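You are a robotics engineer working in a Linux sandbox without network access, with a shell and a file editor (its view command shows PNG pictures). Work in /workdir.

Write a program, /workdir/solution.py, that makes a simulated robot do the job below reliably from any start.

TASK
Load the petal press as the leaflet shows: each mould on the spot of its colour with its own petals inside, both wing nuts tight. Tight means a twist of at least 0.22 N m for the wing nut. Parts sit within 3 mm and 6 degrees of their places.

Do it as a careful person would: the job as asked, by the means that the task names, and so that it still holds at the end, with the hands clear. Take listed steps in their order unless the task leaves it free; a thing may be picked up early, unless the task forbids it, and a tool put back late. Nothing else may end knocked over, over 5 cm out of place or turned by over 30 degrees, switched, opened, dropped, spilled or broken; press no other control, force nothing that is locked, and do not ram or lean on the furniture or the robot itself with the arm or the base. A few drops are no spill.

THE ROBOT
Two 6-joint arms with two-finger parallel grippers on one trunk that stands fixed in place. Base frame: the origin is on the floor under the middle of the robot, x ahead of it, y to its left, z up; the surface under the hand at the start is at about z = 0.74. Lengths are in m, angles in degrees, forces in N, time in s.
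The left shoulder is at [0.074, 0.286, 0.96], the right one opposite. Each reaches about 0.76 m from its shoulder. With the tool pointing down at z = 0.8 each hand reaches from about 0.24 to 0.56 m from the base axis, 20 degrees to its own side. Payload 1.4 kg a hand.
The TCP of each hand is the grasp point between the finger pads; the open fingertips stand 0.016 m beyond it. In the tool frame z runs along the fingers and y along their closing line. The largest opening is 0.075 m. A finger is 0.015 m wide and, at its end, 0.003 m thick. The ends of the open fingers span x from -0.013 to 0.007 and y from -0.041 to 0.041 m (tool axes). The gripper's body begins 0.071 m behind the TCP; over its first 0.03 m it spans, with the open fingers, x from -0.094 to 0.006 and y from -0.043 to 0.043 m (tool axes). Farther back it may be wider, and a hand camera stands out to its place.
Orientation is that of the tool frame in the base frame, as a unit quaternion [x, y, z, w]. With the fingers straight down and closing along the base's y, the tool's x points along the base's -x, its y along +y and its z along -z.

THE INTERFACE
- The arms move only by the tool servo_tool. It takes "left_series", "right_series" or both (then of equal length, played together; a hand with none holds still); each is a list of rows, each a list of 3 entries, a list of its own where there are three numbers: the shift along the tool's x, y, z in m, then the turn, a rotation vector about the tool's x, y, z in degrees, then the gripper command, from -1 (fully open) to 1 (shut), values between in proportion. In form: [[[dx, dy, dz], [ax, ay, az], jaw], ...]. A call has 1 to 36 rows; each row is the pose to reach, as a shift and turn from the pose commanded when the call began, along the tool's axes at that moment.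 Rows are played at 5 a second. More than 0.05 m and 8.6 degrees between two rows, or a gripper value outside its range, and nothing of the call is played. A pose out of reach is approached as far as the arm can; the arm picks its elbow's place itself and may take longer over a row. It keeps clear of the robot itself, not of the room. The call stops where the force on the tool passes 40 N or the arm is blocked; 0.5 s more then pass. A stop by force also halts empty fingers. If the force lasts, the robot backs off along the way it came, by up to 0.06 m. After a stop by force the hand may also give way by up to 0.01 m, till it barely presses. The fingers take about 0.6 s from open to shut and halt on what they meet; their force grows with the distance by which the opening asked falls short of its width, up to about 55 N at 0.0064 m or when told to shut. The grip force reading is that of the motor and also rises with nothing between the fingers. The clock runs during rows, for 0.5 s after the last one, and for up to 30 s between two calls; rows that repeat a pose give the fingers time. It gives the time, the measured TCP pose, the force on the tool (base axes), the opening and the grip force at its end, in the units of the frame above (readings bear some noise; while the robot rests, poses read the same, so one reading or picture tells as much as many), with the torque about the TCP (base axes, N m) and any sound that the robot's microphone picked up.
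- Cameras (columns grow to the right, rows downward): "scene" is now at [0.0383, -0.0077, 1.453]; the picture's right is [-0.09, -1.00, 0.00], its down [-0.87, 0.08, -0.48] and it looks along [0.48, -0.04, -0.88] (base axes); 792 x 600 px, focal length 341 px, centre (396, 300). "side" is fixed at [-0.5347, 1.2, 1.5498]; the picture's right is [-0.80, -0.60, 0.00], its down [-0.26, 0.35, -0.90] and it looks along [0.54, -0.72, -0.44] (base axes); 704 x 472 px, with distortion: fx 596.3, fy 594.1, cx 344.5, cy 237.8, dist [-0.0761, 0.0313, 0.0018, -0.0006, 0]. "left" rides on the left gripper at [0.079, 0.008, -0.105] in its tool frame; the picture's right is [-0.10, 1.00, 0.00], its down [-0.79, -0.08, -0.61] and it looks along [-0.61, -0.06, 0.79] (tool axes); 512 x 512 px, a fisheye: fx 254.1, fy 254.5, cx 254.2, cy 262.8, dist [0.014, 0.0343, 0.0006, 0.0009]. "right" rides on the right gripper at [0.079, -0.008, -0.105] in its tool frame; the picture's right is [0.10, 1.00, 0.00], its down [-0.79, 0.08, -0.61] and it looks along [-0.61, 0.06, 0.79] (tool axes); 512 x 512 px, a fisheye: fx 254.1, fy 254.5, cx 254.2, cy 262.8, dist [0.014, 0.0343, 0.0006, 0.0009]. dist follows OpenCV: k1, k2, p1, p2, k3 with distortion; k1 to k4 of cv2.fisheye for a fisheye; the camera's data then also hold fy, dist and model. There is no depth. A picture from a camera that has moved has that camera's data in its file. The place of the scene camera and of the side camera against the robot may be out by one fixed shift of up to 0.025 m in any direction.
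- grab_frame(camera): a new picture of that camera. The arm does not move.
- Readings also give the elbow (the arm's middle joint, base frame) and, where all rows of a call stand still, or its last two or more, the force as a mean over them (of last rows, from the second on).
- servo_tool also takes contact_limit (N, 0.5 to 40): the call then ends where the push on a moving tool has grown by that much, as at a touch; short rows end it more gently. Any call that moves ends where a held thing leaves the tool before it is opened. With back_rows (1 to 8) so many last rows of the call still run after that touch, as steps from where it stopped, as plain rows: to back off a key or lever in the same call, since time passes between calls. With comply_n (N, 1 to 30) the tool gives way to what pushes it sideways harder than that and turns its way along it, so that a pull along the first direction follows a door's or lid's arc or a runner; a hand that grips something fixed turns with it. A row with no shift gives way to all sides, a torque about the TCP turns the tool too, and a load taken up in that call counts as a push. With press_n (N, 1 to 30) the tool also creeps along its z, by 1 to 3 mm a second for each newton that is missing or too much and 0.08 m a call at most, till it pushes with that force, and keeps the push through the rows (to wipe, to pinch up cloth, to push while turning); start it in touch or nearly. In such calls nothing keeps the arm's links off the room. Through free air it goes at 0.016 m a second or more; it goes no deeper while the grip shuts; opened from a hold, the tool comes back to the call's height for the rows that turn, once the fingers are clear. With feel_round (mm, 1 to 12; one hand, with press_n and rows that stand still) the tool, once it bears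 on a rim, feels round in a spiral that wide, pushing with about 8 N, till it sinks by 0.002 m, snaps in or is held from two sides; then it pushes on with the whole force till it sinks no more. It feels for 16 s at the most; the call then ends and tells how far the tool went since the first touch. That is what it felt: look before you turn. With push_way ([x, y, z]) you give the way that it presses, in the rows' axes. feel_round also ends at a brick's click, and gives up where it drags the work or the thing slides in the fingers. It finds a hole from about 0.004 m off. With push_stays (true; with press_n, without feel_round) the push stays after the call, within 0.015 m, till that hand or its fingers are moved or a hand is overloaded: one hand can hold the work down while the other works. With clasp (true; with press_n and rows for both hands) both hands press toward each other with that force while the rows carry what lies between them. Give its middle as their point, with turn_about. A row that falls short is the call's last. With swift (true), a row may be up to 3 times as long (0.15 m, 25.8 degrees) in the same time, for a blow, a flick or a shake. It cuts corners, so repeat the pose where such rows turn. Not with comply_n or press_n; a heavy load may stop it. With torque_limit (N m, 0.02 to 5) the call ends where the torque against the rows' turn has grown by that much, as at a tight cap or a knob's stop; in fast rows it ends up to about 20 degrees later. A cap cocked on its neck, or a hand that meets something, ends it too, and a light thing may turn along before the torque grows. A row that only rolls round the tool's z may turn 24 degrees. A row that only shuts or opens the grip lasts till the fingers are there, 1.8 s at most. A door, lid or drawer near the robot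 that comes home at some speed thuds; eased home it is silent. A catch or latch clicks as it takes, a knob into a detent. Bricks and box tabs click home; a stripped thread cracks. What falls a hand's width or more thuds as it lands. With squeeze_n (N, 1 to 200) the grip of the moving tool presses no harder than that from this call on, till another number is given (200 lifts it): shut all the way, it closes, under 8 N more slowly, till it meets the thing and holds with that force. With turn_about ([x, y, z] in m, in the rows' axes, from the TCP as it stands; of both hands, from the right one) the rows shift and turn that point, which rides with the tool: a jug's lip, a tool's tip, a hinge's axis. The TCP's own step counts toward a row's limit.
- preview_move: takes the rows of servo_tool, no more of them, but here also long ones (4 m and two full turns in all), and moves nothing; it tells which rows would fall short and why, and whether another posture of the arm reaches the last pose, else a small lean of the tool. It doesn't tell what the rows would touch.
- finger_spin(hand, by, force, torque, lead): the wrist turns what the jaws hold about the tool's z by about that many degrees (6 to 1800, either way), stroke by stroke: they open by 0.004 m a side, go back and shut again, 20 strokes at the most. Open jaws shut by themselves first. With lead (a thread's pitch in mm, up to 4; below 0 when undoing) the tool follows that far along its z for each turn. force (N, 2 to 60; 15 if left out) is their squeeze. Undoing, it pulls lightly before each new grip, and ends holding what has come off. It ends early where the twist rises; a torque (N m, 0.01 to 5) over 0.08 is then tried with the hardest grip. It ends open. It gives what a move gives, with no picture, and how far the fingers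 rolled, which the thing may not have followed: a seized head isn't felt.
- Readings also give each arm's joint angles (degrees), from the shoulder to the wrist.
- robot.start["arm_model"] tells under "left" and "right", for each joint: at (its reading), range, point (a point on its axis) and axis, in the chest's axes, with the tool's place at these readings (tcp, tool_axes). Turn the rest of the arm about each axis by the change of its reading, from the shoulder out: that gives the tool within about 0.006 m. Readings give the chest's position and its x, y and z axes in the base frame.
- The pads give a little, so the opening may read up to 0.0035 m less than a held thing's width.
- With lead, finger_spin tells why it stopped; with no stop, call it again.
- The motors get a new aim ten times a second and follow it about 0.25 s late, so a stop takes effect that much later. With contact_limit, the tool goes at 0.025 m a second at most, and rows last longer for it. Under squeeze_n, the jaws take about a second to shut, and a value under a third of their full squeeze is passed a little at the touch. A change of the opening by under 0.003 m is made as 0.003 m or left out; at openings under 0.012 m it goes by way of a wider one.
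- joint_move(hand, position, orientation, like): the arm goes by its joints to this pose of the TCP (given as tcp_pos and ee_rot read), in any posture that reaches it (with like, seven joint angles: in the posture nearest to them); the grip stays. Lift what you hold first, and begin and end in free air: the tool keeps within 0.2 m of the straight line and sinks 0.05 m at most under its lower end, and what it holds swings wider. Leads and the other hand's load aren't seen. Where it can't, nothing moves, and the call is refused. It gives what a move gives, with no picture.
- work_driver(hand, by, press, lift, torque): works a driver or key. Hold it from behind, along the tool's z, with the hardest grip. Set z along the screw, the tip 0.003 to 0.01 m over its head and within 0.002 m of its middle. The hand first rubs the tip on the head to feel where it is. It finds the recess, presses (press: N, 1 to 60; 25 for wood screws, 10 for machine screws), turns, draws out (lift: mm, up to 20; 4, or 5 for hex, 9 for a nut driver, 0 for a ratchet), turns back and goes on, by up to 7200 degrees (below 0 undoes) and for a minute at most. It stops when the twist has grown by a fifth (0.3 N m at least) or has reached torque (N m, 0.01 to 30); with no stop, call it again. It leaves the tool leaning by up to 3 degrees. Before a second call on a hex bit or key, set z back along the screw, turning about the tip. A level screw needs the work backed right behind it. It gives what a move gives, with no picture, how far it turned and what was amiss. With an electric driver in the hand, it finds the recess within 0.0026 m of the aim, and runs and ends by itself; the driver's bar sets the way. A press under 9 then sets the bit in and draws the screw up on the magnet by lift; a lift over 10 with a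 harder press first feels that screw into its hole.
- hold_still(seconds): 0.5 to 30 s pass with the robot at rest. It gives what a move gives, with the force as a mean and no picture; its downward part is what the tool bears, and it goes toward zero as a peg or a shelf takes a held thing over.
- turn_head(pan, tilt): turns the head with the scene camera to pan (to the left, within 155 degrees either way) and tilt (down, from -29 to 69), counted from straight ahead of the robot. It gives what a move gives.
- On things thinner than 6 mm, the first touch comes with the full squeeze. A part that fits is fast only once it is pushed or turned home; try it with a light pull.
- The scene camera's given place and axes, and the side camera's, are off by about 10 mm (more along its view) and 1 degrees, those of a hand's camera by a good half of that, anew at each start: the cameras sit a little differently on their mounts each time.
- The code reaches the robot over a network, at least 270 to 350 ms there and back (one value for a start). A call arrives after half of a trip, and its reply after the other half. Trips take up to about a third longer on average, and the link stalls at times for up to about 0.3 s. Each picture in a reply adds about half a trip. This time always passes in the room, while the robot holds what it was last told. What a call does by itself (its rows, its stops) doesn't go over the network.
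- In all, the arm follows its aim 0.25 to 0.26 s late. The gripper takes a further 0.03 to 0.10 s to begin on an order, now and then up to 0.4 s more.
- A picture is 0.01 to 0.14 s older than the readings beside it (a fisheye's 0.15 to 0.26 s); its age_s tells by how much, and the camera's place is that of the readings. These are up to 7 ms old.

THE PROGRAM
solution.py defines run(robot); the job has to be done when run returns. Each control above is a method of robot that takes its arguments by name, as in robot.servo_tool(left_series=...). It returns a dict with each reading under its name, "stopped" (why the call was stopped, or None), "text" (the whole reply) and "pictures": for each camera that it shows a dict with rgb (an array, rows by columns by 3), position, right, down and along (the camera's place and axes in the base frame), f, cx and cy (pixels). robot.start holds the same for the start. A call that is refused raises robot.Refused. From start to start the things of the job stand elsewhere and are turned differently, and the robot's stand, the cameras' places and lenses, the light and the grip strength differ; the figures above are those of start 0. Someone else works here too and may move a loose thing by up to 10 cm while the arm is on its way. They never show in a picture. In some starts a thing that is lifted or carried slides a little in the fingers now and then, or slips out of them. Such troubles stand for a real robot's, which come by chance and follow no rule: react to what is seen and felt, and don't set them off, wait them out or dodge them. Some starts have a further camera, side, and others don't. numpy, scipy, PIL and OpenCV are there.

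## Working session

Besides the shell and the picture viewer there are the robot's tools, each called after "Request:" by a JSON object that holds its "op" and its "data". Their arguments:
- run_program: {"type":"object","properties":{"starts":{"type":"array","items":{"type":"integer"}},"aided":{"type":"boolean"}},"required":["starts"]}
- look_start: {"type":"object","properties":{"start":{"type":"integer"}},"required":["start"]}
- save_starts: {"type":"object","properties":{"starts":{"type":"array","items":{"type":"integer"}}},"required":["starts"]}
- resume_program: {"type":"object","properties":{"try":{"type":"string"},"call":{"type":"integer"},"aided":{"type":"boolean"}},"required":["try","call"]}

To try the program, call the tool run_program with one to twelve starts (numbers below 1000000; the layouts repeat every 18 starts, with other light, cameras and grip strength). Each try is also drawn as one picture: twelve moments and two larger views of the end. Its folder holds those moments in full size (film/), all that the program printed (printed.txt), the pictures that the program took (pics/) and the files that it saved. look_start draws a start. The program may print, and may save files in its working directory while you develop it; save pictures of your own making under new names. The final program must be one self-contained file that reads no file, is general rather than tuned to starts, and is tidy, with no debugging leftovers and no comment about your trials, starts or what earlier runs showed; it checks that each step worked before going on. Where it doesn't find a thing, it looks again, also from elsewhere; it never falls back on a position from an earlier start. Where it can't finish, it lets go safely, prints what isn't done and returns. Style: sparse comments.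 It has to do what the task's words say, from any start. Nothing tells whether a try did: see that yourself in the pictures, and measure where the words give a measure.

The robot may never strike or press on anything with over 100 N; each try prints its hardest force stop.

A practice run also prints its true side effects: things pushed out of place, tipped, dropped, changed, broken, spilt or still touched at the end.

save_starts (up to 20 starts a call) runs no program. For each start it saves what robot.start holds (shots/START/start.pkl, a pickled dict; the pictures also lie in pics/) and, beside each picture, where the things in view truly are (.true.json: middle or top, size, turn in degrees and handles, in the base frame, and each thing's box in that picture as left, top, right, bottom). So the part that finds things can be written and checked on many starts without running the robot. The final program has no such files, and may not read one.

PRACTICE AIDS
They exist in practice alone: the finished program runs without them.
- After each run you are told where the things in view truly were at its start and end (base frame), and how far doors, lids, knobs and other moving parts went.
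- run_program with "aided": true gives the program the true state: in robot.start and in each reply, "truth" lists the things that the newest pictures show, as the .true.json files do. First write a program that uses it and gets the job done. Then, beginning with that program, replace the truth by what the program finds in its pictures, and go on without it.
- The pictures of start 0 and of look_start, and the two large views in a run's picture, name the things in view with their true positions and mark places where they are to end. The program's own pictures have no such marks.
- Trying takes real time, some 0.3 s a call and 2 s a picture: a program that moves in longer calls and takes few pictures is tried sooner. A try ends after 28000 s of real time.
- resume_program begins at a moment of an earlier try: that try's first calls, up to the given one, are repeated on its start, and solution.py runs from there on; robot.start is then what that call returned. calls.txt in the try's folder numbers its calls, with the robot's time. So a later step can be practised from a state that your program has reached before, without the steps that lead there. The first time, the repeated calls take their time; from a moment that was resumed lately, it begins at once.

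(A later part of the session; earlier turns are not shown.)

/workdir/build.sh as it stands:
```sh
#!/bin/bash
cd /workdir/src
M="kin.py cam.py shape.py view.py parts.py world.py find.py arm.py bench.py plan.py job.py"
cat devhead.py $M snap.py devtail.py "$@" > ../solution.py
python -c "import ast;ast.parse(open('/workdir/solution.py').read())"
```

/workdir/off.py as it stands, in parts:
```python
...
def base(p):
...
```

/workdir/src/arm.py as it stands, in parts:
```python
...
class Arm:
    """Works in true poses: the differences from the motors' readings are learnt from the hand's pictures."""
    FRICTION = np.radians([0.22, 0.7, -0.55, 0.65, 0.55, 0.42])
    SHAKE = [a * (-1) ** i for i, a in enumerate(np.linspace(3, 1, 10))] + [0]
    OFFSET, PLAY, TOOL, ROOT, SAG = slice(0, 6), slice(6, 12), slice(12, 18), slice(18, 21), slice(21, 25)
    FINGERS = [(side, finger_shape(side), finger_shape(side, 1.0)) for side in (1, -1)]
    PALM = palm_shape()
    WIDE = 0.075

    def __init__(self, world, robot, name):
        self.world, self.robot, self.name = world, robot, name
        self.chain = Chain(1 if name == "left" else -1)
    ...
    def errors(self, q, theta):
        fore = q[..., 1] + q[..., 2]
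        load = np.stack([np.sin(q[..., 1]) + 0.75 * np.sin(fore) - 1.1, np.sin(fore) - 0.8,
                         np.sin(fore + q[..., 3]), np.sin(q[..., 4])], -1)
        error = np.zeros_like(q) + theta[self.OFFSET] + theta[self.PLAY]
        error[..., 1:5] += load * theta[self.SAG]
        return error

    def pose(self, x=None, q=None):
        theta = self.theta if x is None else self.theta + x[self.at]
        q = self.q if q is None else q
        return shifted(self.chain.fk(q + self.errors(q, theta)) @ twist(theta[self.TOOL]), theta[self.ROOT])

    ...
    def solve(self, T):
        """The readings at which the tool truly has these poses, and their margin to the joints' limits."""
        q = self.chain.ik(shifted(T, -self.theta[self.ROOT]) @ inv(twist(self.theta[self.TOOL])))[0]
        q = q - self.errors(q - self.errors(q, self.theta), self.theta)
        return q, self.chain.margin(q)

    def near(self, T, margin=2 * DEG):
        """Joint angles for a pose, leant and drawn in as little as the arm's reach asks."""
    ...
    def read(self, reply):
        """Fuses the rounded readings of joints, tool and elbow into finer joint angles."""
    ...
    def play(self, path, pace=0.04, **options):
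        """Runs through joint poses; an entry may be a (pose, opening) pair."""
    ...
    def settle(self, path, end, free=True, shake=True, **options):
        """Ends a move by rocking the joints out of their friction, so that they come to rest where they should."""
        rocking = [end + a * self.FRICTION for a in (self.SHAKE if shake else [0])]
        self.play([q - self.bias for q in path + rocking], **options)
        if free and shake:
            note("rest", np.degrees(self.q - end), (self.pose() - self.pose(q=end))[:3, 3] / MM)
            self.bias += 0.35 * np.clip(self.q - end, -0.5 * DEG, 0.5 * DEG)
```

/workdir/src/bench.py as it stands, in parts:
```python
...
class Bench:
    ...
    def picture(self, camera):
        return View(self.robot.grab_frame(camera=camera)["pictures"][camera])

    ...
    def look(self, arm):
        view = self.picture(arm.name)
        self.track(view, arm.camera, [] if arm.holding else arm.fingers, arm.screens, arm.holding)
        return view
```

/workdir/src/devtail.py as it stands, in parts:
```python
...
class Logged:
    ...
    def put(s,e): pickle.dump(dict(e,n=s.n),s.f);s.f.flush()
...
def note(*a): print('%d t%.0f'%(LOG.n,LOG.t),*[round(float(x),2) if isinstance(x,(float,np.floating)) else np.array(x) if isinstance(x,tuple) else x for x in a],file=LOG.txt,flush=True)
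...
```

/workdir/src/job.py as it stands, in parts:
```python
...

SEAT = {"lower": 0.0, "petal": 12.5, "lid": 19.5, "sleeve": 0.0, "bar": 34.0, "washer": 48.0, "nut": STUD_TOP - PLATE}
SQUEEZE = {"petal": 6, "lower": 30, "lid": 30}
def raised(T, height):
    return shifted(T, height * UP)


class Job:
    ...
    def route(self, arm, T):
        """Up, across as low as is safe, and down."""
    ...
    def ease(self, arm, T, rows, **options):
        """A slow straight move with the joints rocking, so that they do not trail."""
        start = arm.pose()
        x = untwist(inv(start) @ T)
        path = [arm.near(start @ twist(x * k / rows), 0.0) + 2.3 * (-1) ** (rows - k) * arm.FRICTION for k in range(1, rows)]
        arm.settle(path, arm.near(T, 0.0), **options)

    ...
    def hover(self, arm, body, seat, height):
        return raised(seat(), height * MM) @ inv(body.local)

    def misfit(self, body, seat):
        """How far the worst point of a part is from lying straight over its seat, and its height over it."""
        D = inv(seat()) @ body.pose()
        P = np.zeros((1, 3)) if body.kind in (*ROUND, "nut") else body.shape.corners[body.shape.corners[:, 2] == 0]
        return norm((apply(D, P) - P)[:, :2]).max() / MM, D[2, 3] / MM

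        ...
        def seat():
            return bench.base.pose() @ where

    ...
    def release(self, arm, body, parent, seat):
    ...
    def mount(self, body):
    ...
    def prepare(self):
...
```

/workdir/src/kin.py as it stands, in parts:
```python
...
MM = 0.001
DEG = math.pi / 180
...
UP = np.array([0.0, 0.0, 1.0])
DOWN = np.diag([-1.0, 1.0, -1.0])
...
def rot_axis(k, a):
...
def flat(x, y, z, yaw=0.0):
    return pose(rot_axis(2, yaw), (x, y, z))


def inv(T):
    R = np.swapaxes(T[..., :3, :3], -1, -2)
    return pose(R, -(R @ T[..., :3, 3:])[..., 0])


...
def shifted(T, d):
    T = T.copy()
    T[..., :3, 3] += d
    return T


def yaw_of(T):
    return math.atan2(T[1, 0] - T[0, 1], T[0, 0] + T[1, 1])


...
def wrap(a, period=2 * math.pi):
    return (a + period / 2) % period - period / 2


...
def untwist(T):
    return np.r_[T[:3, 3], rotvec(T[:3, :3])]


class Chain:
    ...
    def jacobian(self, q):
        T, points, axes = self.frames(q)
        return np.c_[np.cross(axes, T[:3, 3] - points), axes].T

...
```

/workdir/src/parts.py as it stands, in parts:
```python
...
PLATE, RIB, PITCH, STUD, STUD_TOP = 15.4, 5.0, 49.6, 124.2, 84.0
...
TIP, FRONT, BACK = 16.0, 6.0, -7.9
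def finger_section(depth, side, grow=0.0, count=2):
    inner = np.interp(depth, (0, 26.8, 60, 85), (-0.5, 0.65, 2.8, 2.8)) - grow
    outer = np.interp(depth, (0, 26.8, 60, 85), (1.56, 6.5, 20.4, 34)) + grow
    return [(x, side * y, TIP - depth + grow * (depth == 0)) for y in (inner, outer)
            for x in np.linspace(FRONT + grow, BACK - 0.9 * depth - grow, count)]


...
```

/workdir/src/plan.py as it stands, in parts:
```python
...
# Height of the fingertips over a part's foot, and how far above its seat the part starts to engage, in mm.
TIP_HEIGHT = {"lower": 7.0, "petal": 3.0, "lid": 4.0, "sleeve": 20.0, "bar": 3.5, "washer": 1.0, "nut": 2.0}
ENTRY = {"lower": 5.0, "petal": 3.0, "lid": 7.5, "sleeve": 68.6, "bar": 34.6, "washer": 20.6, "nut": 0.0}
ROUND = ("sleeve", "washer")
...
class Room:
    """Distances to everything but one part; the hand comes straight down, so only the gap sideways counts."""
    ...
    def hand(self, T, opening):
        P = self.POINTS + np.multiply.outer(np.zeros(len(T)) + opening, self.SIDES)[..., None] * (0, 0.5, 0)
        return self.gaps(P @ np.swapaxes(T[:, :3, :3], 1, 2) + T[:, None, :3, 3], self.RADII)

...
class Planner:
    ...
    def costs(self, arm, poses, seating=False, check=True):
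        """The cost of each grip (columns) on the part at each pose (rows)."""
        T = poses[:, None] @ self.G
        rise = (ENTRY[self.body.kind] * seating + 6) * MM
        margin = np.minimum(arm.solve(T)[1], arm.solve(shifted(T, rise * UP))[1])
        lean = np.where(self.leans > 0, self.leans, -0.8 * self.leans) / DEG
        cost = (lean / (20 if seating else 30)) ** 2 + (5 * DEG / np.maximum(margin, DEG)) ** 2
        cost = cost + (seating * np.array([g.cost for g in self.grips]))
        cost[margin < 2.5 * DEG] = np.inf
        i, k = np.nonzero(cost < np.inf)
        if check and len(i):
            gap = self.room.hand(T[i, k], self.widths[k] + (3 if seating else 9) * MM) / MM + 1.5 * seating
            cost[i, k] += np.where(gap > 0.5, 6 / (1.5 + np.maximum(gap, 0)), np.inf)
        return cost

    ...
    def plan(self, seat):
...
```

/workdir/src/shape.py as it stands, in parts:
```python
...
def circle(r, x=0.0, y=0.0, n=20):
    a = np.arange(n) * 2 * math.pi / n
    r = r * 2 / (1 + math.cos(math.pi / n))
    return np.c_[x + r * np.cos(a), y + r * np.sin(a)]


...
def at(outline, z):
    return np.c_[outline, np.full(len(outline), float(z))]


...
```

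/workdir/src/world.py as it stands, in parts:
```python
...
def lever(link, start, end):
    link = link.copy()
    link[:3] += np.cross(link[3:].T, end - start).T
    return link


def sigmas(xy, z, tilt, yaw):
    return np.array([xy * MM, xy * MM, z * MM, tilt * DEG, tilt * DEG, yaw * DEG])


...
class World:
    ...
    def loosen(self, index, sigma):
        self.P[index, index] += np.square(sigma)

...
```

View /workdir/a.png

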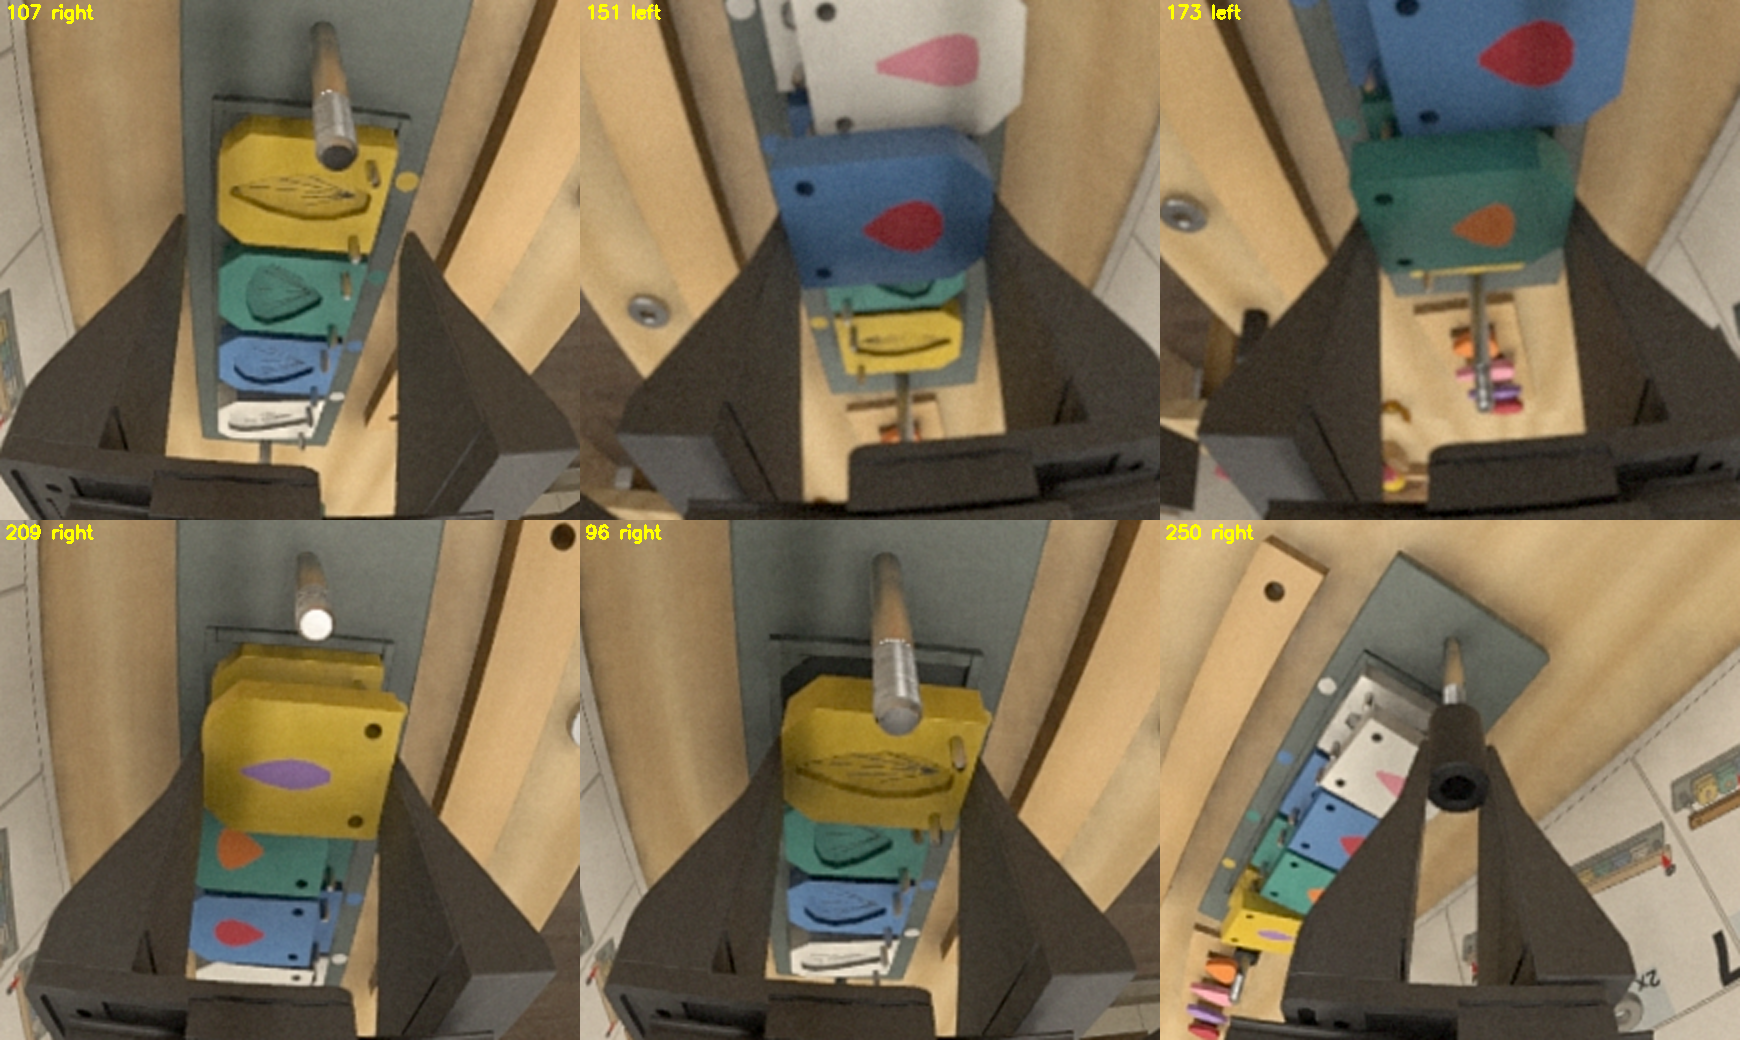

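```bash
cd /workdir && python lay.py && python - <<'E'
import re
p='/workdir/src/arm.py';s=open(p).read()
s=s.replace('''    SHAKE = [''','''    STIFFNESS = np.array([80, 80, 80, 10, 10, 10.0])
    SHAKE = [''')
s+='''
    def rates(self, q, point):
        """The twist of a point that rides on the tool, per unit of each joint."""
        return lever(self.chain.jacobian(q + self.errors(q, self.theta)), self.pose(q=q)[:3, 3], point)

    def strain(self, q, point, force, torque=0.0):
        """How far the soft joints have to be aimed beyond q to press down and to twist about the vertical."""
        return self.rates(q, point).T @ (0, 0, -force, 0, 0, torque) / self.STIFFNESS

    def led(self, path):
        """Aims each joint ahead by its friction, so that a steady move follows the path."""
        speed = np.gradient(np.array([self.q, *path]), axis=0)[1:]
        return list(path + abs(self.FRICTION) * np.clip(speed / (0.08 * DEG), -1, 1) - self.bias)
'''
open(p,'w').write(s)
p='/workdir/src/plan.py';s=open(p).read()
s=s.replace('''gap = self.room.hand(T[i, k], self.widths[k] + (3 if seating else 9) * MM) / MM + 1.5 * seating''','''gap = self.room.hand(shifted(T[i, k], 2.5 * MM * UP), self.widths[k] + (3 if seating else 9) * MM) / MM''')
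s=s.replace('"nut": 0.0}','"nut": 2.0}')
open(p,'w').write(s)
p='/workdir/src/job.py';s=open(p).read()
s=s.replace('"nut": STUD_TOP - PLATE}','"nut": STUD_TOP - PLATE - 2}')
open(p,'w').write(s)
E
cat > src/x1.py <<'E'

RNG=np.random.default_rng(1)
def strategy(tag,arm,body,seat,job):
    entry=ENTRY[body.kind];T=job.hover(arm,body,seat,entry);q=arm.near(T,0.0);c=(T@body.local)[:3,3]
    f=arm.FRICTION;Ji=np.linalg.inv(arm.rates(q,c));P=lambda F:q+arm.strain(q,c,F)-arm.bias
    lat=lambda r,a:Ji[:,:2]@(r*MM*np.array([math.cos(a),math.sin(a)]))
    h0=job.misfit(body,seat)[1]
    up=arm.led([arm.near(job.hover(arm,body,seat,h),0.0) for h in np.linspace(h0,entry+7,4)])
    tail=[P(F)+1.5*(-1)**k*f for k,F in enumerate((1.3,1.8,2.3,2.5,2.5))]+[P(2.5)]
    if tag=='A': s=[P(.8)+a*f for a in arm.SHAKE[:-1]]
    if tag=='B': s=[P(1)+lat(.12*k,.8*k)+2*(-1)**k*f for k in range(20)]
    if tag=='G': s=[P(1.8)+lat(.16*k,.8*k)+1.6*(-1)**k*f for k in range(20)]
    if tag=='C': s=[P(1)+(2-.05*k)*f*1.414*np.cos(math.pi*(k/2+.25)-np.array([1,0,0,0,1,1])*math.pi/2) for k in range(20)]
    if tag=='D': s=[P(1)+1.5*(-1)**k*abs(f)*(1,1,1,0,0,1)+(1-.022*k)*np.radians([0,0,0,1.3*math.cos(.9*k),1.4*math.sin(.9*k),0]) for k in range(20)]
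    if tag=='H': s=[P(1)+(2-.04*k)*f*RNG.choice([-1,1],6) for k in range(20)]
    if tag=='E':
        s=arm.led([arm.near(job.hover(arm,body,seat,h),0.0) for h in [*np.linspace(h0,entry+9,4),*np.linspace(entry+9,entry,6)]])
        return s+[s[-1]+arm.strain(q,c,F) for F in(.5,1,1.5,2,2.5)]
    return up+s+tail
def trial(job,tag,arm,body,seat):
    arm.play(strategy(tag,arm,body,seat,job))
    if body.kind in('petal','nut'): job.bench.look(arm)
    x=untwist(inv(seat())@body.pose());sunk=ENTRY[body.kind]-x[2]/MM
    note('TRIAL',body.kind,tag,sunk,x[:2]/MM,x[3:]/DEG)
    return sunk>min(3.2,.6*ENTRY[body.kind])
def watch(self,arm,body,seat):
    self.bench.look(arm);x=untwist(inv(seat())@body.pose())
    note("held",body.name,x[:3]/MM,x[3:]/DEG,"support",round(body.support,2),"in hand",body.local[:3,3]/MM,arm.width/MM)
Job.watch=watch
ROUNDS={}
def place(self,body,move):
    arm,bench=move.arm,self.bench;where=inv(bench.base.pose())@move.end;seat=lambda:bench.base.pose()@where
    entry=ENTRY[body.kind]*move.final
    path=self.route(arm,self.hover(arm,body,seat,entry+10));arm.settle(path[:-1],path[-1])
    bench.world.loosen(body.at,sigmas(0.3,0.2,1,0.01 if body.kind in ROUND else 1))
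    self.watch(arm,body,seat)
    if move.final:
        self.ease(arm,self.hover(arm,body,seat,entry+4),1);self.watch(arm,body,seat)
        for r in range(ROUNDS.pop(body.kind,0)):
            for tag in RNG.permutation(list('ABCDEGH')): trial(self,tag,arm,body,seat)
            self.watch(arm,body,seat)
        for tag in 'BDAHCBDAHC'[:3 if body.kind=='nut' else 10]:
            ok=trial(self,tag,arm,body,seat);self.watch(arm,body,seat)
            if ok: break
        if body.kind=='nut': return nut(self,arm,body,seat)
    h0=self.misfit(body,seat)[1]
    if not move.final or ok: arm.play(arm.led([arm.near(self.hover(arm,body,seat,h),0.0) for h in np.linspace(h0,-2,int(abs(h0)/5)+3)]))
    self.watch(arm,body,seat)
    self.release(arm,body,bench.base if move.final else None,seat);self.rise(arm,0.03);bench.look(arm)
    x=untwist(inv(seat())@body.pose());note("RESULT",body.name,move.final,x[:3]/MM,x[3:]/DEG,"support",round(body.support,2))
Job.place=place
def rise(self,arm,height):
    T=arm.pose();arm.play(arm.led([arm.near(raised(T,h),0.0) for h in np.linspace(0,height,int(height/.008)+3)[1:]]))
Job.rise=rise
def about(c,a): return flat(*c,a)@flat(*-c)
def nut(job,arm,body,seat):
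    B=job.bench;c=seat()[:3,3]
    def pull():
        q=arm.q;arm.play([q-arm.bias+arm.strain(q,c,F) for F in(0,-2,-4,-4)]);note('PULL');job.watch(arm,body,seat)
        free=arm.pose()[2,3]-arm.pose(q=q)[2,3]>3*MM
        if free:
            for tag in 'BD':
                if trial(job,tag,arm,body,seat): break
        return free
    free=pull();total=0
    for k in range(4):
        T=arm.pose();Ts=np.array([about(c,-a*DEG)@T for a in np.arange(0,46,5)]);qs,m=arm.solve(Ts)
        if m.min()<2*DEG or Room(B,body).hand(raised(Ts,.006),arm.width).min()<2*MM: break
        arm.play([q+arm.strain(q,c,3) for q in arm.led(list(qs))]);total+=45
        S=seat()@flat(0,0,0,-45*DEG);seat=lambda S=S:S
        note('TURNED',total,(arm.q-arm.goal)/DEG);job.watch(arm,body,seat)
        if free: free=pull()
        else: break
    T=body.pose();arm.holding=None;arm.play([(arm.q-arm.bias,0.03)]*4);body.put(T,sigmas(1,1.5,3,8),B.base)
    job.watch(arm,body,seat);job.rise(arm,0.035);job.watch(arm,body,seat)
    if body.support<.4: return
    # stir
    best=None;room=Room(B,body);tip=np.array([(FRONT,0,TIP),(BACK,0,TIP)])*MM
    for yaw in np.arange(24)*15*DEG:
        for lean in np.radians([-21,-10,0,10,20,30]):
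            R=rot_axis(2,yaw)@rot_axis(1,-lean)@DOWN;z=body.pose()[2,3]+12*MM-(tip@R.T)[:,2].min()
            Ts=pose(R,at(circle(.024,*c[:2],8),z));m=arm.solve(Ts)[1].min()
            cost=(lean/DEG/20)**2+(10*DEG/max(m,1e-3))**2+100*(room.hand(Ts,0).min()<5*MM)+.1*abs(wrap(yaw-yaw_of(arm.pose()@pose(DOWN))))
            if best is None or cost<best[0]: best=(cost,R,yaw,lean)
    note('STIR',best[0],best[2]/DEG,best[3]/DEG);R=best[1]
    V=np.array([p for d in np.arange(0,16,.5) for s in(1,-1) for p in finger_section(d,s,0,9)])*MM@R.T;low=V[:,2].min();V=V[V[:,2]<low+7*MM]
    def spot(a,z):
        u=np.array([math.cos(a),math.sin(a),0]);t=np.cross(u,UP);w=np.exp(V@t/(2*MM));p=w@V/w.sum()
        return pose(R,c*(1,1,0)+u*(14.5*MM-p@u)-t*((V@t).max()+1.8*MM)+UP*(z-low))
    for rnd in range(5):
        N=body.pose();a0=yaw_of(N)+40*DEG;z=N[2,3]+12*MM;turns=(1,2,3,3,3)[rnd]
        arm.opening=0.0
        path=job.route(arm,raised(spot(a0,z),.02));arm.play(path)
        down=[arm.near(raised(spot(a0,z),h),0.0) for h in(.015,.01,.005,0)]
        A=np.arange(1,turns*16+2)*22.5*DEG
        arm.play(arm.led(down+[arm.near(spot(a0-a,z-1.25*MM*a/2/math.pi),0.0) for a in A]))
        B.picture(arm.name)
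        job.rise(arm,.025);arm.play([(arm.goal,.05)]*3)
        body.put(raised(N,-1.25*MM*turns),sigmas(.5,1+.5*turns,2,10),B.base);body.sure=False
        note('STIRRED',turns);job.watch(arm,body,seat)
def main(job):
    B=job.bench;job.prepare();n=int(os.getcwd().split('start')[-1])
    for g in(B.sleeves,B.washers,B.nuts): job.seats.update(zip(sorted(g,key=lambda b:(inv(B.base.pose())@b.pose())[0,3]),(-1,1)))
    if n in(4,6,13):
        job.mount([b for b in B.nuts if job.seats[b]==1][0])
    else:
        ROUNDS.update(lower=3,petal=1,lid=4,sleeve=2);k=1+n%2
        for b in(B.lowers[k],B.petals[k],B.lids[k],B.sleeves[0]): job.mount(b)
E
./build.sh x1.py; (for i in $(seq 1 12); do sleep 60; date; top -b -n1 | head -16 | tail -14; done > /tmp/top.txt 2>&1 &)
```

```text
0 studs/pockets L/R 446/480 479/448 515/420 553/396 592/377 634/365 | moulds [257, 325, 330, 333, 420, 421, 434, 508] | petals 410
1 studs/pockets L/R 411/545 432/505 457/468 487/432 520/400 555/372 | moulds [260, 276, 318, 374, 383, 391, 458, 546] | petals 398
2 studs/pockets L/R 563/615 585/586 611/561 639/539 670/520 703/506 | moulds [359, 384, 410, 470, 509, 533, 598, 610] | petals 516
3 studs/pockets L/R 470/437 506/407 544/382 584/362 625/348 668/340 | moulds [240, 280, 326, 365, 389, 427, 431, 473] | petals 351
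4 studs/pockets L/R 447/468 481/436 517/409 556/385 596/368 638/356 | moulds [184, 212, 262, 273, 370, 398, 464, 469] | petals 339
5 studs/pockets L/R 541/556 570/530 601/508 635/490 671/477 709/468 | moulds [337, 386, 420, 431, 524, 534, 534, 613] | petals 516
6 studs/pockets L/R 547/518 578/494 611/473 647/457 684/446 724/440 | moulds [284, 335, 381, 422, 450, 480, 492, 571] | petals 459
7 studs/pockets L/R 518/553 547/526 579/503 614/483 650/469 688/459 | moulds [335, 397, 423, 438, 538, 545, 633, 658] | petals 511
8 studs/pockets L/R 393/550 419/513 449/478 482/447 518/419 556/395 | moulds [207, 213, 252, 299, 335, 349, 442, 476] | petals 348
9 studs/pockets L/R 378/555 402/517 432/481 464/448 500/419 538/393 | moulds [211, 233, 256, 276, 328, 346, 382, 416] | petals 355
10 studs/pockets L/R 528/485 563/462 600/444 639/430 679/422 721/420 | moulds [291, 366, 373, 383, 467, 485, 560, 595] | petals 480
11 studs/pockets L/R 413/531 436/492 463/455 493/420 527/389 563/362 | moulds [181, 208, 239, 258, 339, 376, 461, 506] | petals 387
12 studs/pockets L/R 434/457 466/421 500/388 537/360 576/336 617/319 | moulds [235, 257, 260, 309, 366, 390, 474, 498] | petals 389
13 studs/pockets L/R 464/644 477/606 495/571 518/537 544/506 573/479 | moulds [303, 307, 368, 431, 456, 474, 536, 569] | petals 448
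14 studs/pockets L/R 480/611 502/578 527/548 556/522 588/498 622/479 | moulds [281, 308, 322, 377, 415, 429, 549, 568] | petals 451
15 studs/pockets L/R 498/443 532/414 569/390 608/371 648/358 689/352 | moulds [257, 265, 351, 361, 420, 477, 488, 549] | petals 480
16 studs/pockets L/R 511/565 531/530 555/498 583/469 613/443 646/422 | moulds [307, 327, 375, 378, 401, 456, 544, 551] | petals 464
17 studs/pockets L/R 502/426 539/399 577/377 617/361 658/351 701/347 | moulds [226, 278, 291, 358, 386, 394, 457, 469] | petals 459
```

Request:
{"op": "run_program", "data": {"starts": [0,3,5,4,6,13], "aided": true}}

```text
start 0: the program ran to its end; ended at 832 s after 222 calls; force stops 0; side effects: none; picture: runs/008_start0/film.png
truly, at the start (base frame, m): petal press base middle [0.415, -0.099, 0.782], turned -89.0 degrees; white lower mould middle [0.468, 0.199, 0.753], turned -45.0 degrees; cosmos petal stack middle [0.421, -0.358, 0.759], turned -82.0 degrees; white mould lid middle [0.557, 0.192, 0.747], turned -143.0 degrees; blue lower mould middle [0.431, 0.101, 0.753], turned 27.0 degrees; rose petal stack middle [0.438, -0.46, 0.759], turned -82.0 degrees; blue mould lid middle [0.388, 0.358, 0.747], turned -47.0 degrees; teal lower mould middle [0.494, 0.293, 0.753], turned 92.0 degrees; poppy petal stack middle [0.415, -0.306, 0.759], turned -82.0 degrees; teal mould lid middle [0.373, 0.212, 0.747], turned -62.0 degrees; yellow lower mould middle [0.338, 0.122, 0.753], turned -98.0 degrees; lily petal stack middle [0.429, -0.409, 0.759], turned -82.0 degrees; yellow mould lid middle [0.313, 0.347, 0.747], turned -3.0 degrees; clamp bar middle [0.333, -0.123, 0.747], turned -90.0 degrees; stop sleeve middle [0.279, -0.285, 0.757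], turned 20.0 degrees; thick washer middle [0.326, -0.309, 0.743], turned -65.0 degrees
truly, at the end (base frame, m): petal press base middle [0.415, -0.099, 0.782], turned -89.0 degrees; white lower mould middle [0.468, 0.199, 0.753], turned -45.0 degrees; cosmos petal stack middle [0.421, -0.358, 0.759], turned -82.0 degrees; white mould lid middle [0.557, 0.192, 0.747], turned -143.0 degrees; blue lower mould middle [0.414, -0.074, 0.769], turned -89.0 degrees; rose petal stack middle [0.415, -0.074, 0.771], turned -89.0 degrees; blue mould lid middle [0.414, -0.074, 0.782], turned -89.0 degrees; teal lower mould middle [0.494, 0.293, 0.753], turned 92.0 degrees; poppy petal stack middle [0.415, -0.306, 0.759], turned -82.0 degrees; teal mould lid middle [0.373, 0.212, 0.747], turned -62.0 degrees; yellow lower mould middle [0.338, 0.122, 0.753], turned -98.0 degrees; lily petal stack middle [0.429, -0.409, 0.759], turned -82.0 degrees; yellow mould lid middle [0.313, 0.347, 0.747], turned -3.0 degrees; clamp bar middle [0.333, -0.123, 0.747], turned -90.0 degrees; stop sleeve middle [0.279, -0.285, 0.757], turned 20.0 degrees; thick washer middle [0.326, -0.309, 0.743], turned -65.0 degrees
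real 1155 cpu 43 calls 222

start 3: the program ran to its end; ended at 841 s after 231 calls; force stops 0; side effects: none; picture: runs/008_start3/film.png
truly, at the start (base frame, m): petal press base middle [0.4, -0.15, 0.782], turned -90.0 degrees; white lower mould middle [0.487, 0.3, 0.753], turned 155.0 degrees; cosmos petal stack middle [0.303, -0.422, 0.759], turned -74.0 degrees; white mould lid middle [0.29, -0.231, 0.747], turned -20.0 degrees; blue lower mould middle [0.4, 0.035, 0.753], turned -94.0 degrees; rose petal stack middle [0.333, -0.522, 0.759], turned -74.0 degrees; blue mould lid middle [0.34, 0.298, 0.747], turned -76.0 degrees; teal lower mould middle [0.44, 0.214, 0.753], turned 158.0 degrees; poppy petal stack middle [0.291, -0.372, 0.759], turned -74.0 degrees; teal mould lid middle [0.495, 0.114, 0.747], turned -153.0 degrees; yellow lower mould middle [0.387, 0.136, 0.753], turned -88.0 degrees; lily petal stack middle [0.318, -0.472, 0.759], turned -74.0 degrees; yellow mould lid middle [0.308, 0.088, 0.747], turned -140.0 degrees; clamp bar middle [0.234, 0.021, 0.747], turned -90.0 degrees; stop sleeve middle [0.315, -0.154, 0.757], turned -32.0 degrees; thick washer middle [0.218, -0.474, 0.743], turned 43.0 degrees
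truly, at the end (base frame, m): petal press base middle [0.4, -0.15, 0.782], turned -90.0 degrees; white lower mould middle [0.487, 0.3, 0.753], turned 155.0 degrees; cosmos petal stack middle [0.303, -0.422, 0.759], turned -74.0 degrees; white mould lid middle [0.29, -0.231, 0.747], turned -20.0 degrees; blue lower mould middle [0.4, 0.035, 0.753], turned -94.0 degrees; rose petal stack middle [0.333, -0.522, 0.759], turned -74.0 degrees; blue mould lid middle [0.34, 0.298, 0.747], turned -76.0 degrees; teal lower mould middle [0.4, -0.174, 0.769], turned -90.0 degrees; poppy petal stack middle [0.4, -0.174, 0.771], turned -90.0 degrees; teal mould lid middle [0.4, -0.175, 0.782], turned -90.0 degrees; yellow lower mould middle [0.387, 0.136, 0.753], turned -88.0 degrees; lily petal stack middle [0.318, -0.472, 0.759], turned -74.0 degrees; yellow mould lid middle [0.308, 0.088, 0.747], turned -140.0 degrees; clamp bar middle [0.234, 0.021, 0.747], turned -90.0 degrees; stop sleeve middle [0.315, -0.154, 0.757], turned -32.0 degrees; thick washer middle [0.218, -0.474, 0.743], turned 43.0 degrees
real 1185 cpu 41 calls 231

start 5: the program ran to its end; ended at 892 s after 254 calls; force stops 0; side effects: none; picture: runs/008_start5/film.png
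truly, at the start (base frame, m): petal press base middle [0.522, -0.111, 0.782], turned -89.0 degrees; white lower mould middle [0.593, 0.345, 0.753], turned -50.0 degrees; cosmos petal stack middle [0.544, -0.394, 0.759], turned -95.0 degrees; white mould lid middle [0.42, 0.062, 0.747], turned -78.0 degrees; blue lower mould middle [0.573, 0.193, 0.753], turned -179.0 degrees; rose petal stack middle [0.537, -0.498, 0.759], turned -95.0 degrees; blue mould lid middle [0.392, 0.239, 0.747], turned -67.0 degrees; teal lower mould middle [0.48, 0.28, 0.753], turned -115.0 degrees; poppy petal stack middle [0.55, -0.342, 0.759], turned -95.0 degrees; teal mould lid middle [0.417, 0.153, 0.747], turned 37.0 degrees; yellow lower mould middle [0.664, 0.195, 0.753], turned 137.0 degrees; lily petal stack middle [0.541, -0.446, 0.759], turned -95.0 degrees; yellow mould lid middle [0.554, 0.096, 0.747], turned 86.0 degrees; clamp bar middle [0.431, -0.145, 0.747], turned -89.0 degrees; stop sleeve middle [0.379, -0.097, 0.757], turned -51.0 degrees; thick washer middle [0.394, -0.332, 0.743], turned -6.0 degrees
truly, at the end (base frame, m): petal press base middle [0.522, -0.111, 0.782], turned -89.0 degrees; white lower mould middle [0.593, 0.345, 0.753], turned -50.0 degrees; cosmos petal stack middle [0.544, -0.394, 0.759], turned -95.0 degrees; white mould lid middle [0.42, 0.062, 0.747], turned -78.0 degrees; blue lower mould middle [0.573, 0.193, 0.753], turned -179.0 degrees; rose petal stack middle [0.537, -0.498, 0.759], turned -95.0 degrees; blue mould lid middle [0.392, 0.239, 0.747], turned -67.0 degrees; teal lower mould middle [0.521, -0.136, 0.769], turned -89.0 degrees; poppy petal stack middle [0.523, -0.137, 0.771], turned -89.0 degrees; teal mould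 lid middle [0.522, -0.137, 0.782], turned -89.0 degrees; yellow lower mould middle [0.664, 0.195, 0.753], turned 137.0 degrees; lily petal stack middle [0.541, -0.446, 0.759], turned -95.0 degrees; yellow mould lid middle [0.554, 0.096, 0.747], turned 86.0 degrees; clamp bar middle [0.431, -0.145, 0.747], turned -89.0 degrees; stop sleeve middle [0.379, -0.097, 0.757], turned -51.0 degrees; thick washer middle [0.394, -0.332, 0.743], turned -6.0 degrees
real 1213 cpu 46 calls 254

start 4: the program ran to its end; ended at 148 s after 61 calls; force stops 3, the hardest at 40 N; side effects: none; picture: runs/008_start4/film.png
truly, at the start (base frame, m): petal press base middle [0.408, -0.109, 0.782], turned -89.0 degrees; white lower mould middle [0.491, 0.115, 0.753], turned -69.0 degrees; cosmos petal stack middle [0.34, -0.365, 0.759], turned -83.0 degrees; white mould lid middle [0.268, 0.258, 0.747], turned 170.0 degrees; blue lower mould middle [0.408, 0.106, 0.753], turned -97.0 degrees; rose petal stack middle [0.355, -0.468, 0.759], turned -83.0 degrees; blue mould lid middle [0.235, 0.359, 0.747], turned -22.0 degrees; teal lower mould middle [0.523, 0.258, 0.753], turned -117.0 degrees; poppy petal stack middle [0.335, -0.313, 0.759], turned -83.0 degrees; teal mould lid middle [0.292, 0.155, 0.747], turned 125.0 degrees; yellow lower mould middle [0.317, 0.353, 0.753], turned -44.0 degrees; lily petal stack middle [0.348, -0.416, 0.759], turned -83.0 degrees; yellow mould lid middle [0.416, 0.198, 0.747], turned 6.0 degrees; clamp bar middle [0.262, -0.126, 0.747], turned -92.0 degrees; stop sleeve middle [0.248, -0.502, 0.757], turned -48.0 degrees; thick washer middle [0.318, -0.178, 0.743], turned 46.0 degrees
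truly, at the end (base frame, m): petal press base middle [0.408, -0.109, 0.782], turned -89.0 degrees; white lower mould middle [0.491, 0.115, 0.753], turned -69.0 degrees; cosmos petal stack middle [0.34, -0.365, 0.759], turned -83.0 degrees; white mould lid middle [0.268, 0.258, 0.747], turned 170.0 degrees; blue lower mould middle [0.408, 0.106, 0.753], turned -97.0 degrees; rose petal stack middle [0.355, -0.468, 0.759], turned -83.0 degrees; blue mould lid middle [0.235, 0.359, 0.747], turned -22.0 degrees; teal lower mould middle [0.523, 0.258, 0.753], turned -117.0 degrees; poppy petal stack middle [0.335, -0.313, 0.759], turned -83.0 degrees; teal mould lid middle [0.292, 0.155, 0.747], turned 125.0 degrees; yellow lower mould middle [0.317, 0.353, 0.753], turned -44.0 degrees; lily petal stack middle [0.348, -0.416, 0.759], turned -83.0 degrees; yellow mould lid middle [0.416, 0.198, 0.747], turned 6.0 degrees; clamp bar middle [0.262, -0.126, 0.747], turned -92.0 degrees; stop sleeve middle [0.248, -0.502, 0.757], turned -48.0 degrees; thick washer middle [0.318, -0.178, 0.743], turned 46.0 degrees
real 216 cpu 12 calls 61

start 6: the program ran to its end; ended at 137 s after 55 calls; force stops 0; side effects: none; picture: runs/008_start6/film.png
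truly, at the start (base frame, m): petal press base middle [0.5, -0.15, 0.782], turned -90.0 degrees; white lower mould middle [0.627, 0.232, 0.753], turned -93.0 degrees; cosmos petal stack middle [0.487, -0.392, 0.759], turned -97.0 degrees; white mould lid middle [0.37, 0.013, 0.747], turned 158.0 degrees; blue lower mould middle [0.473, 0.054, 0.753], turned 2.0 degrees; rose petal stack middle [0.476, -0.496, 0.759], turned -97.0 degrees; blue mould lid middle [0.529, 0.15, 0.747], turned -10.0 degrees; teal lower mould middle [0.51, 0.281, 0.753], turned 146.0 degrees; poppy petal stack middle [0.494, -0.341, 0.759], turned -97.0 degrees; teal mould lid middle [0.381, 0.094, 0.747], turned -88.0 degrees; yellow lower mould middle [0.344, 0.299, 0.753], turned -95.0 degrees; lily petal stack middle [0.481, -0.444, 0.759], turned -97.0 degrees; yellow mould lid middle [0.378, 0.194, 0.747], turned 179.0 degrees; clamp bar middle [0.368, -0.194, 0.747], turned -88.0 degrees; stop sleeve middle [0.533, -0.601, 0.757], turned 97.0 degrees; thick washer middle [0.37, -0.599, 0.743], turned -162.0 degrees
truly, at the end (base frame, m): petal press base middle [0.5, -0.15, 0.782], turned -90.0 degrees; white lower mould middle [0.627, 0.232, 0.753], turned -93.0 degrees; cosmos petal stack middle [0.487, -0.392, 0.759], turned -97.0 degrees; white mould lid middle [0.37, 0.013, 0.747], turned 158.0 degrees; blue lower mould middle [0.473, 0.054, 0.753], turned 2.0 degrees; rose petal stack middle [0.476, -0.496, 0.759], turned -97.0 degrees; blue mould lid middle [0.529, 0.15, 0.747], turned -10.0 degrees; teal lower mould middle [0.51, 0.281, 0.753], turned 146.0 degrees; poppy petal stack middle [0.494, -0.341, 0.759], turned -97.0 degrees; teal mould lid middle [0.381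, 0.094, 0.747], turned -88.0 degrees; yellow lower mould middle [0.344, 0.299, 0.753], turned -95.0 degrees; lily petal stack middle [0.481, -0.444, 0.759], turned -97.0 degrees; yellow mould lid middle [0.378, 0.194, 0.747], turned 179.0 degrees; clamp bar middle [0.368, -0.194, 0.747], turned -88.0 degrees; stop sleeve middle [0.533, -0.601, 0.757], turned 97.0 degrees; thick washer middle [0.37, -0.599, 0.743], turned -162.0 degrees
real 211 cpu 11 calls 55

start 13: the program ran to its end; ended at 55 s after 17 calls; force stops 0; side effects: none; picture: runs/008_start13/film.png
truly, at the start (base frame, m): petal press base middle [0.496, 0.042, 0.782], turned -94.0 degrees; white lower mould middle [0.51, 0.45, 0.753], turned 93.0 degrees; cosmos petal stack middle [0.486, -0.213, 0.759], turned -89.0 degrees; white mould lid middle [0.365, 0.258, 0.747], turned -98.0 degrees; blue lower mould middle [0.513, 0.246, 0.753], turned 13.0 degrees; rose petal stack middle [0.489, -0.317, 0.759], turned -89.0 degrees; blue mould lid middle [0.373, 0.494, 0.747], turned -113.0 degrees; teal lower mould middle [0.595, 0.339, 0.753], turned 180.0 degrees; poppy petal stack middle [0.486, -0.161, 0.759], turned -89.0 degrees; teal mould lid middle [0.349, 0.393, 0.747], turned 89.0 degrees; yellow lower mould middle [0.49, 0.334, 0.753], turned -15.0 degrees; lily petal stack middle [0.487, -0.265, 0.759], turned -89.0 degrees; yellow mould lid middle [0.607, 0.459, 0.747], turned 35.0 degrees; clamp bar middle [0.403, 0.053, 0.747], turned 89.0 degrees; stop sleeve middle [0.418, -0.116, 0.757], turned 179.0 degrees; thick washer middle [0.359, -0.22, 0.743], turned -74.0 degrees
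truly, at the end (base frame, m): petal press base middle [0.496, 0.042, 0.782], turned -94.0 degrees; white lower mould middle [0.51, 0.45, 0.753], turned 93.0 degrees; cosmos petal stack middle [0.486, -0.213, 0.759], turned -89.0 degrees; white mould lid middle [0.365, 0.258, 0.747], turned -98.0 degrees; blue lower mould middle [0.513, 0.246, 0.753], turned 13.0 degrees; rose petal stack middle [0.489, -0.317, 0.759], turned -89.0 degrees; blue mould lid middle [0.373, 0.494, 0.747], turned -113.0 degrees; teal lower mould middle [0.595, 0.339, 0.753], turned 180.0 degrees; poppy petal stack middle [0.486, -0.161, 0.759], turned -89.0 degrees; teal mould lid middle [0.349, 0.393, 0.747], turned 89.0 degrees; yellow lower mould middle [0.49, 0.334, 0.753], turned -15.0 degrees; lily petal stack middle [0.487, -0.265, 0.759], turned -89.0 degrees; yellow mould lid middle [0.607, 0.459, 0.747], turned 35.0 degrees; clamp bar middle [0.403, 0.053, 0.747], turned 89.0 degrees; stop sleeve middle [0.418, -0.116, 0.757], turned 179.0 degrees; thick washer middle [0.359, -0.22, 0.743], turned -74.0 degrees
real 73 cpu 5 calls 17
```

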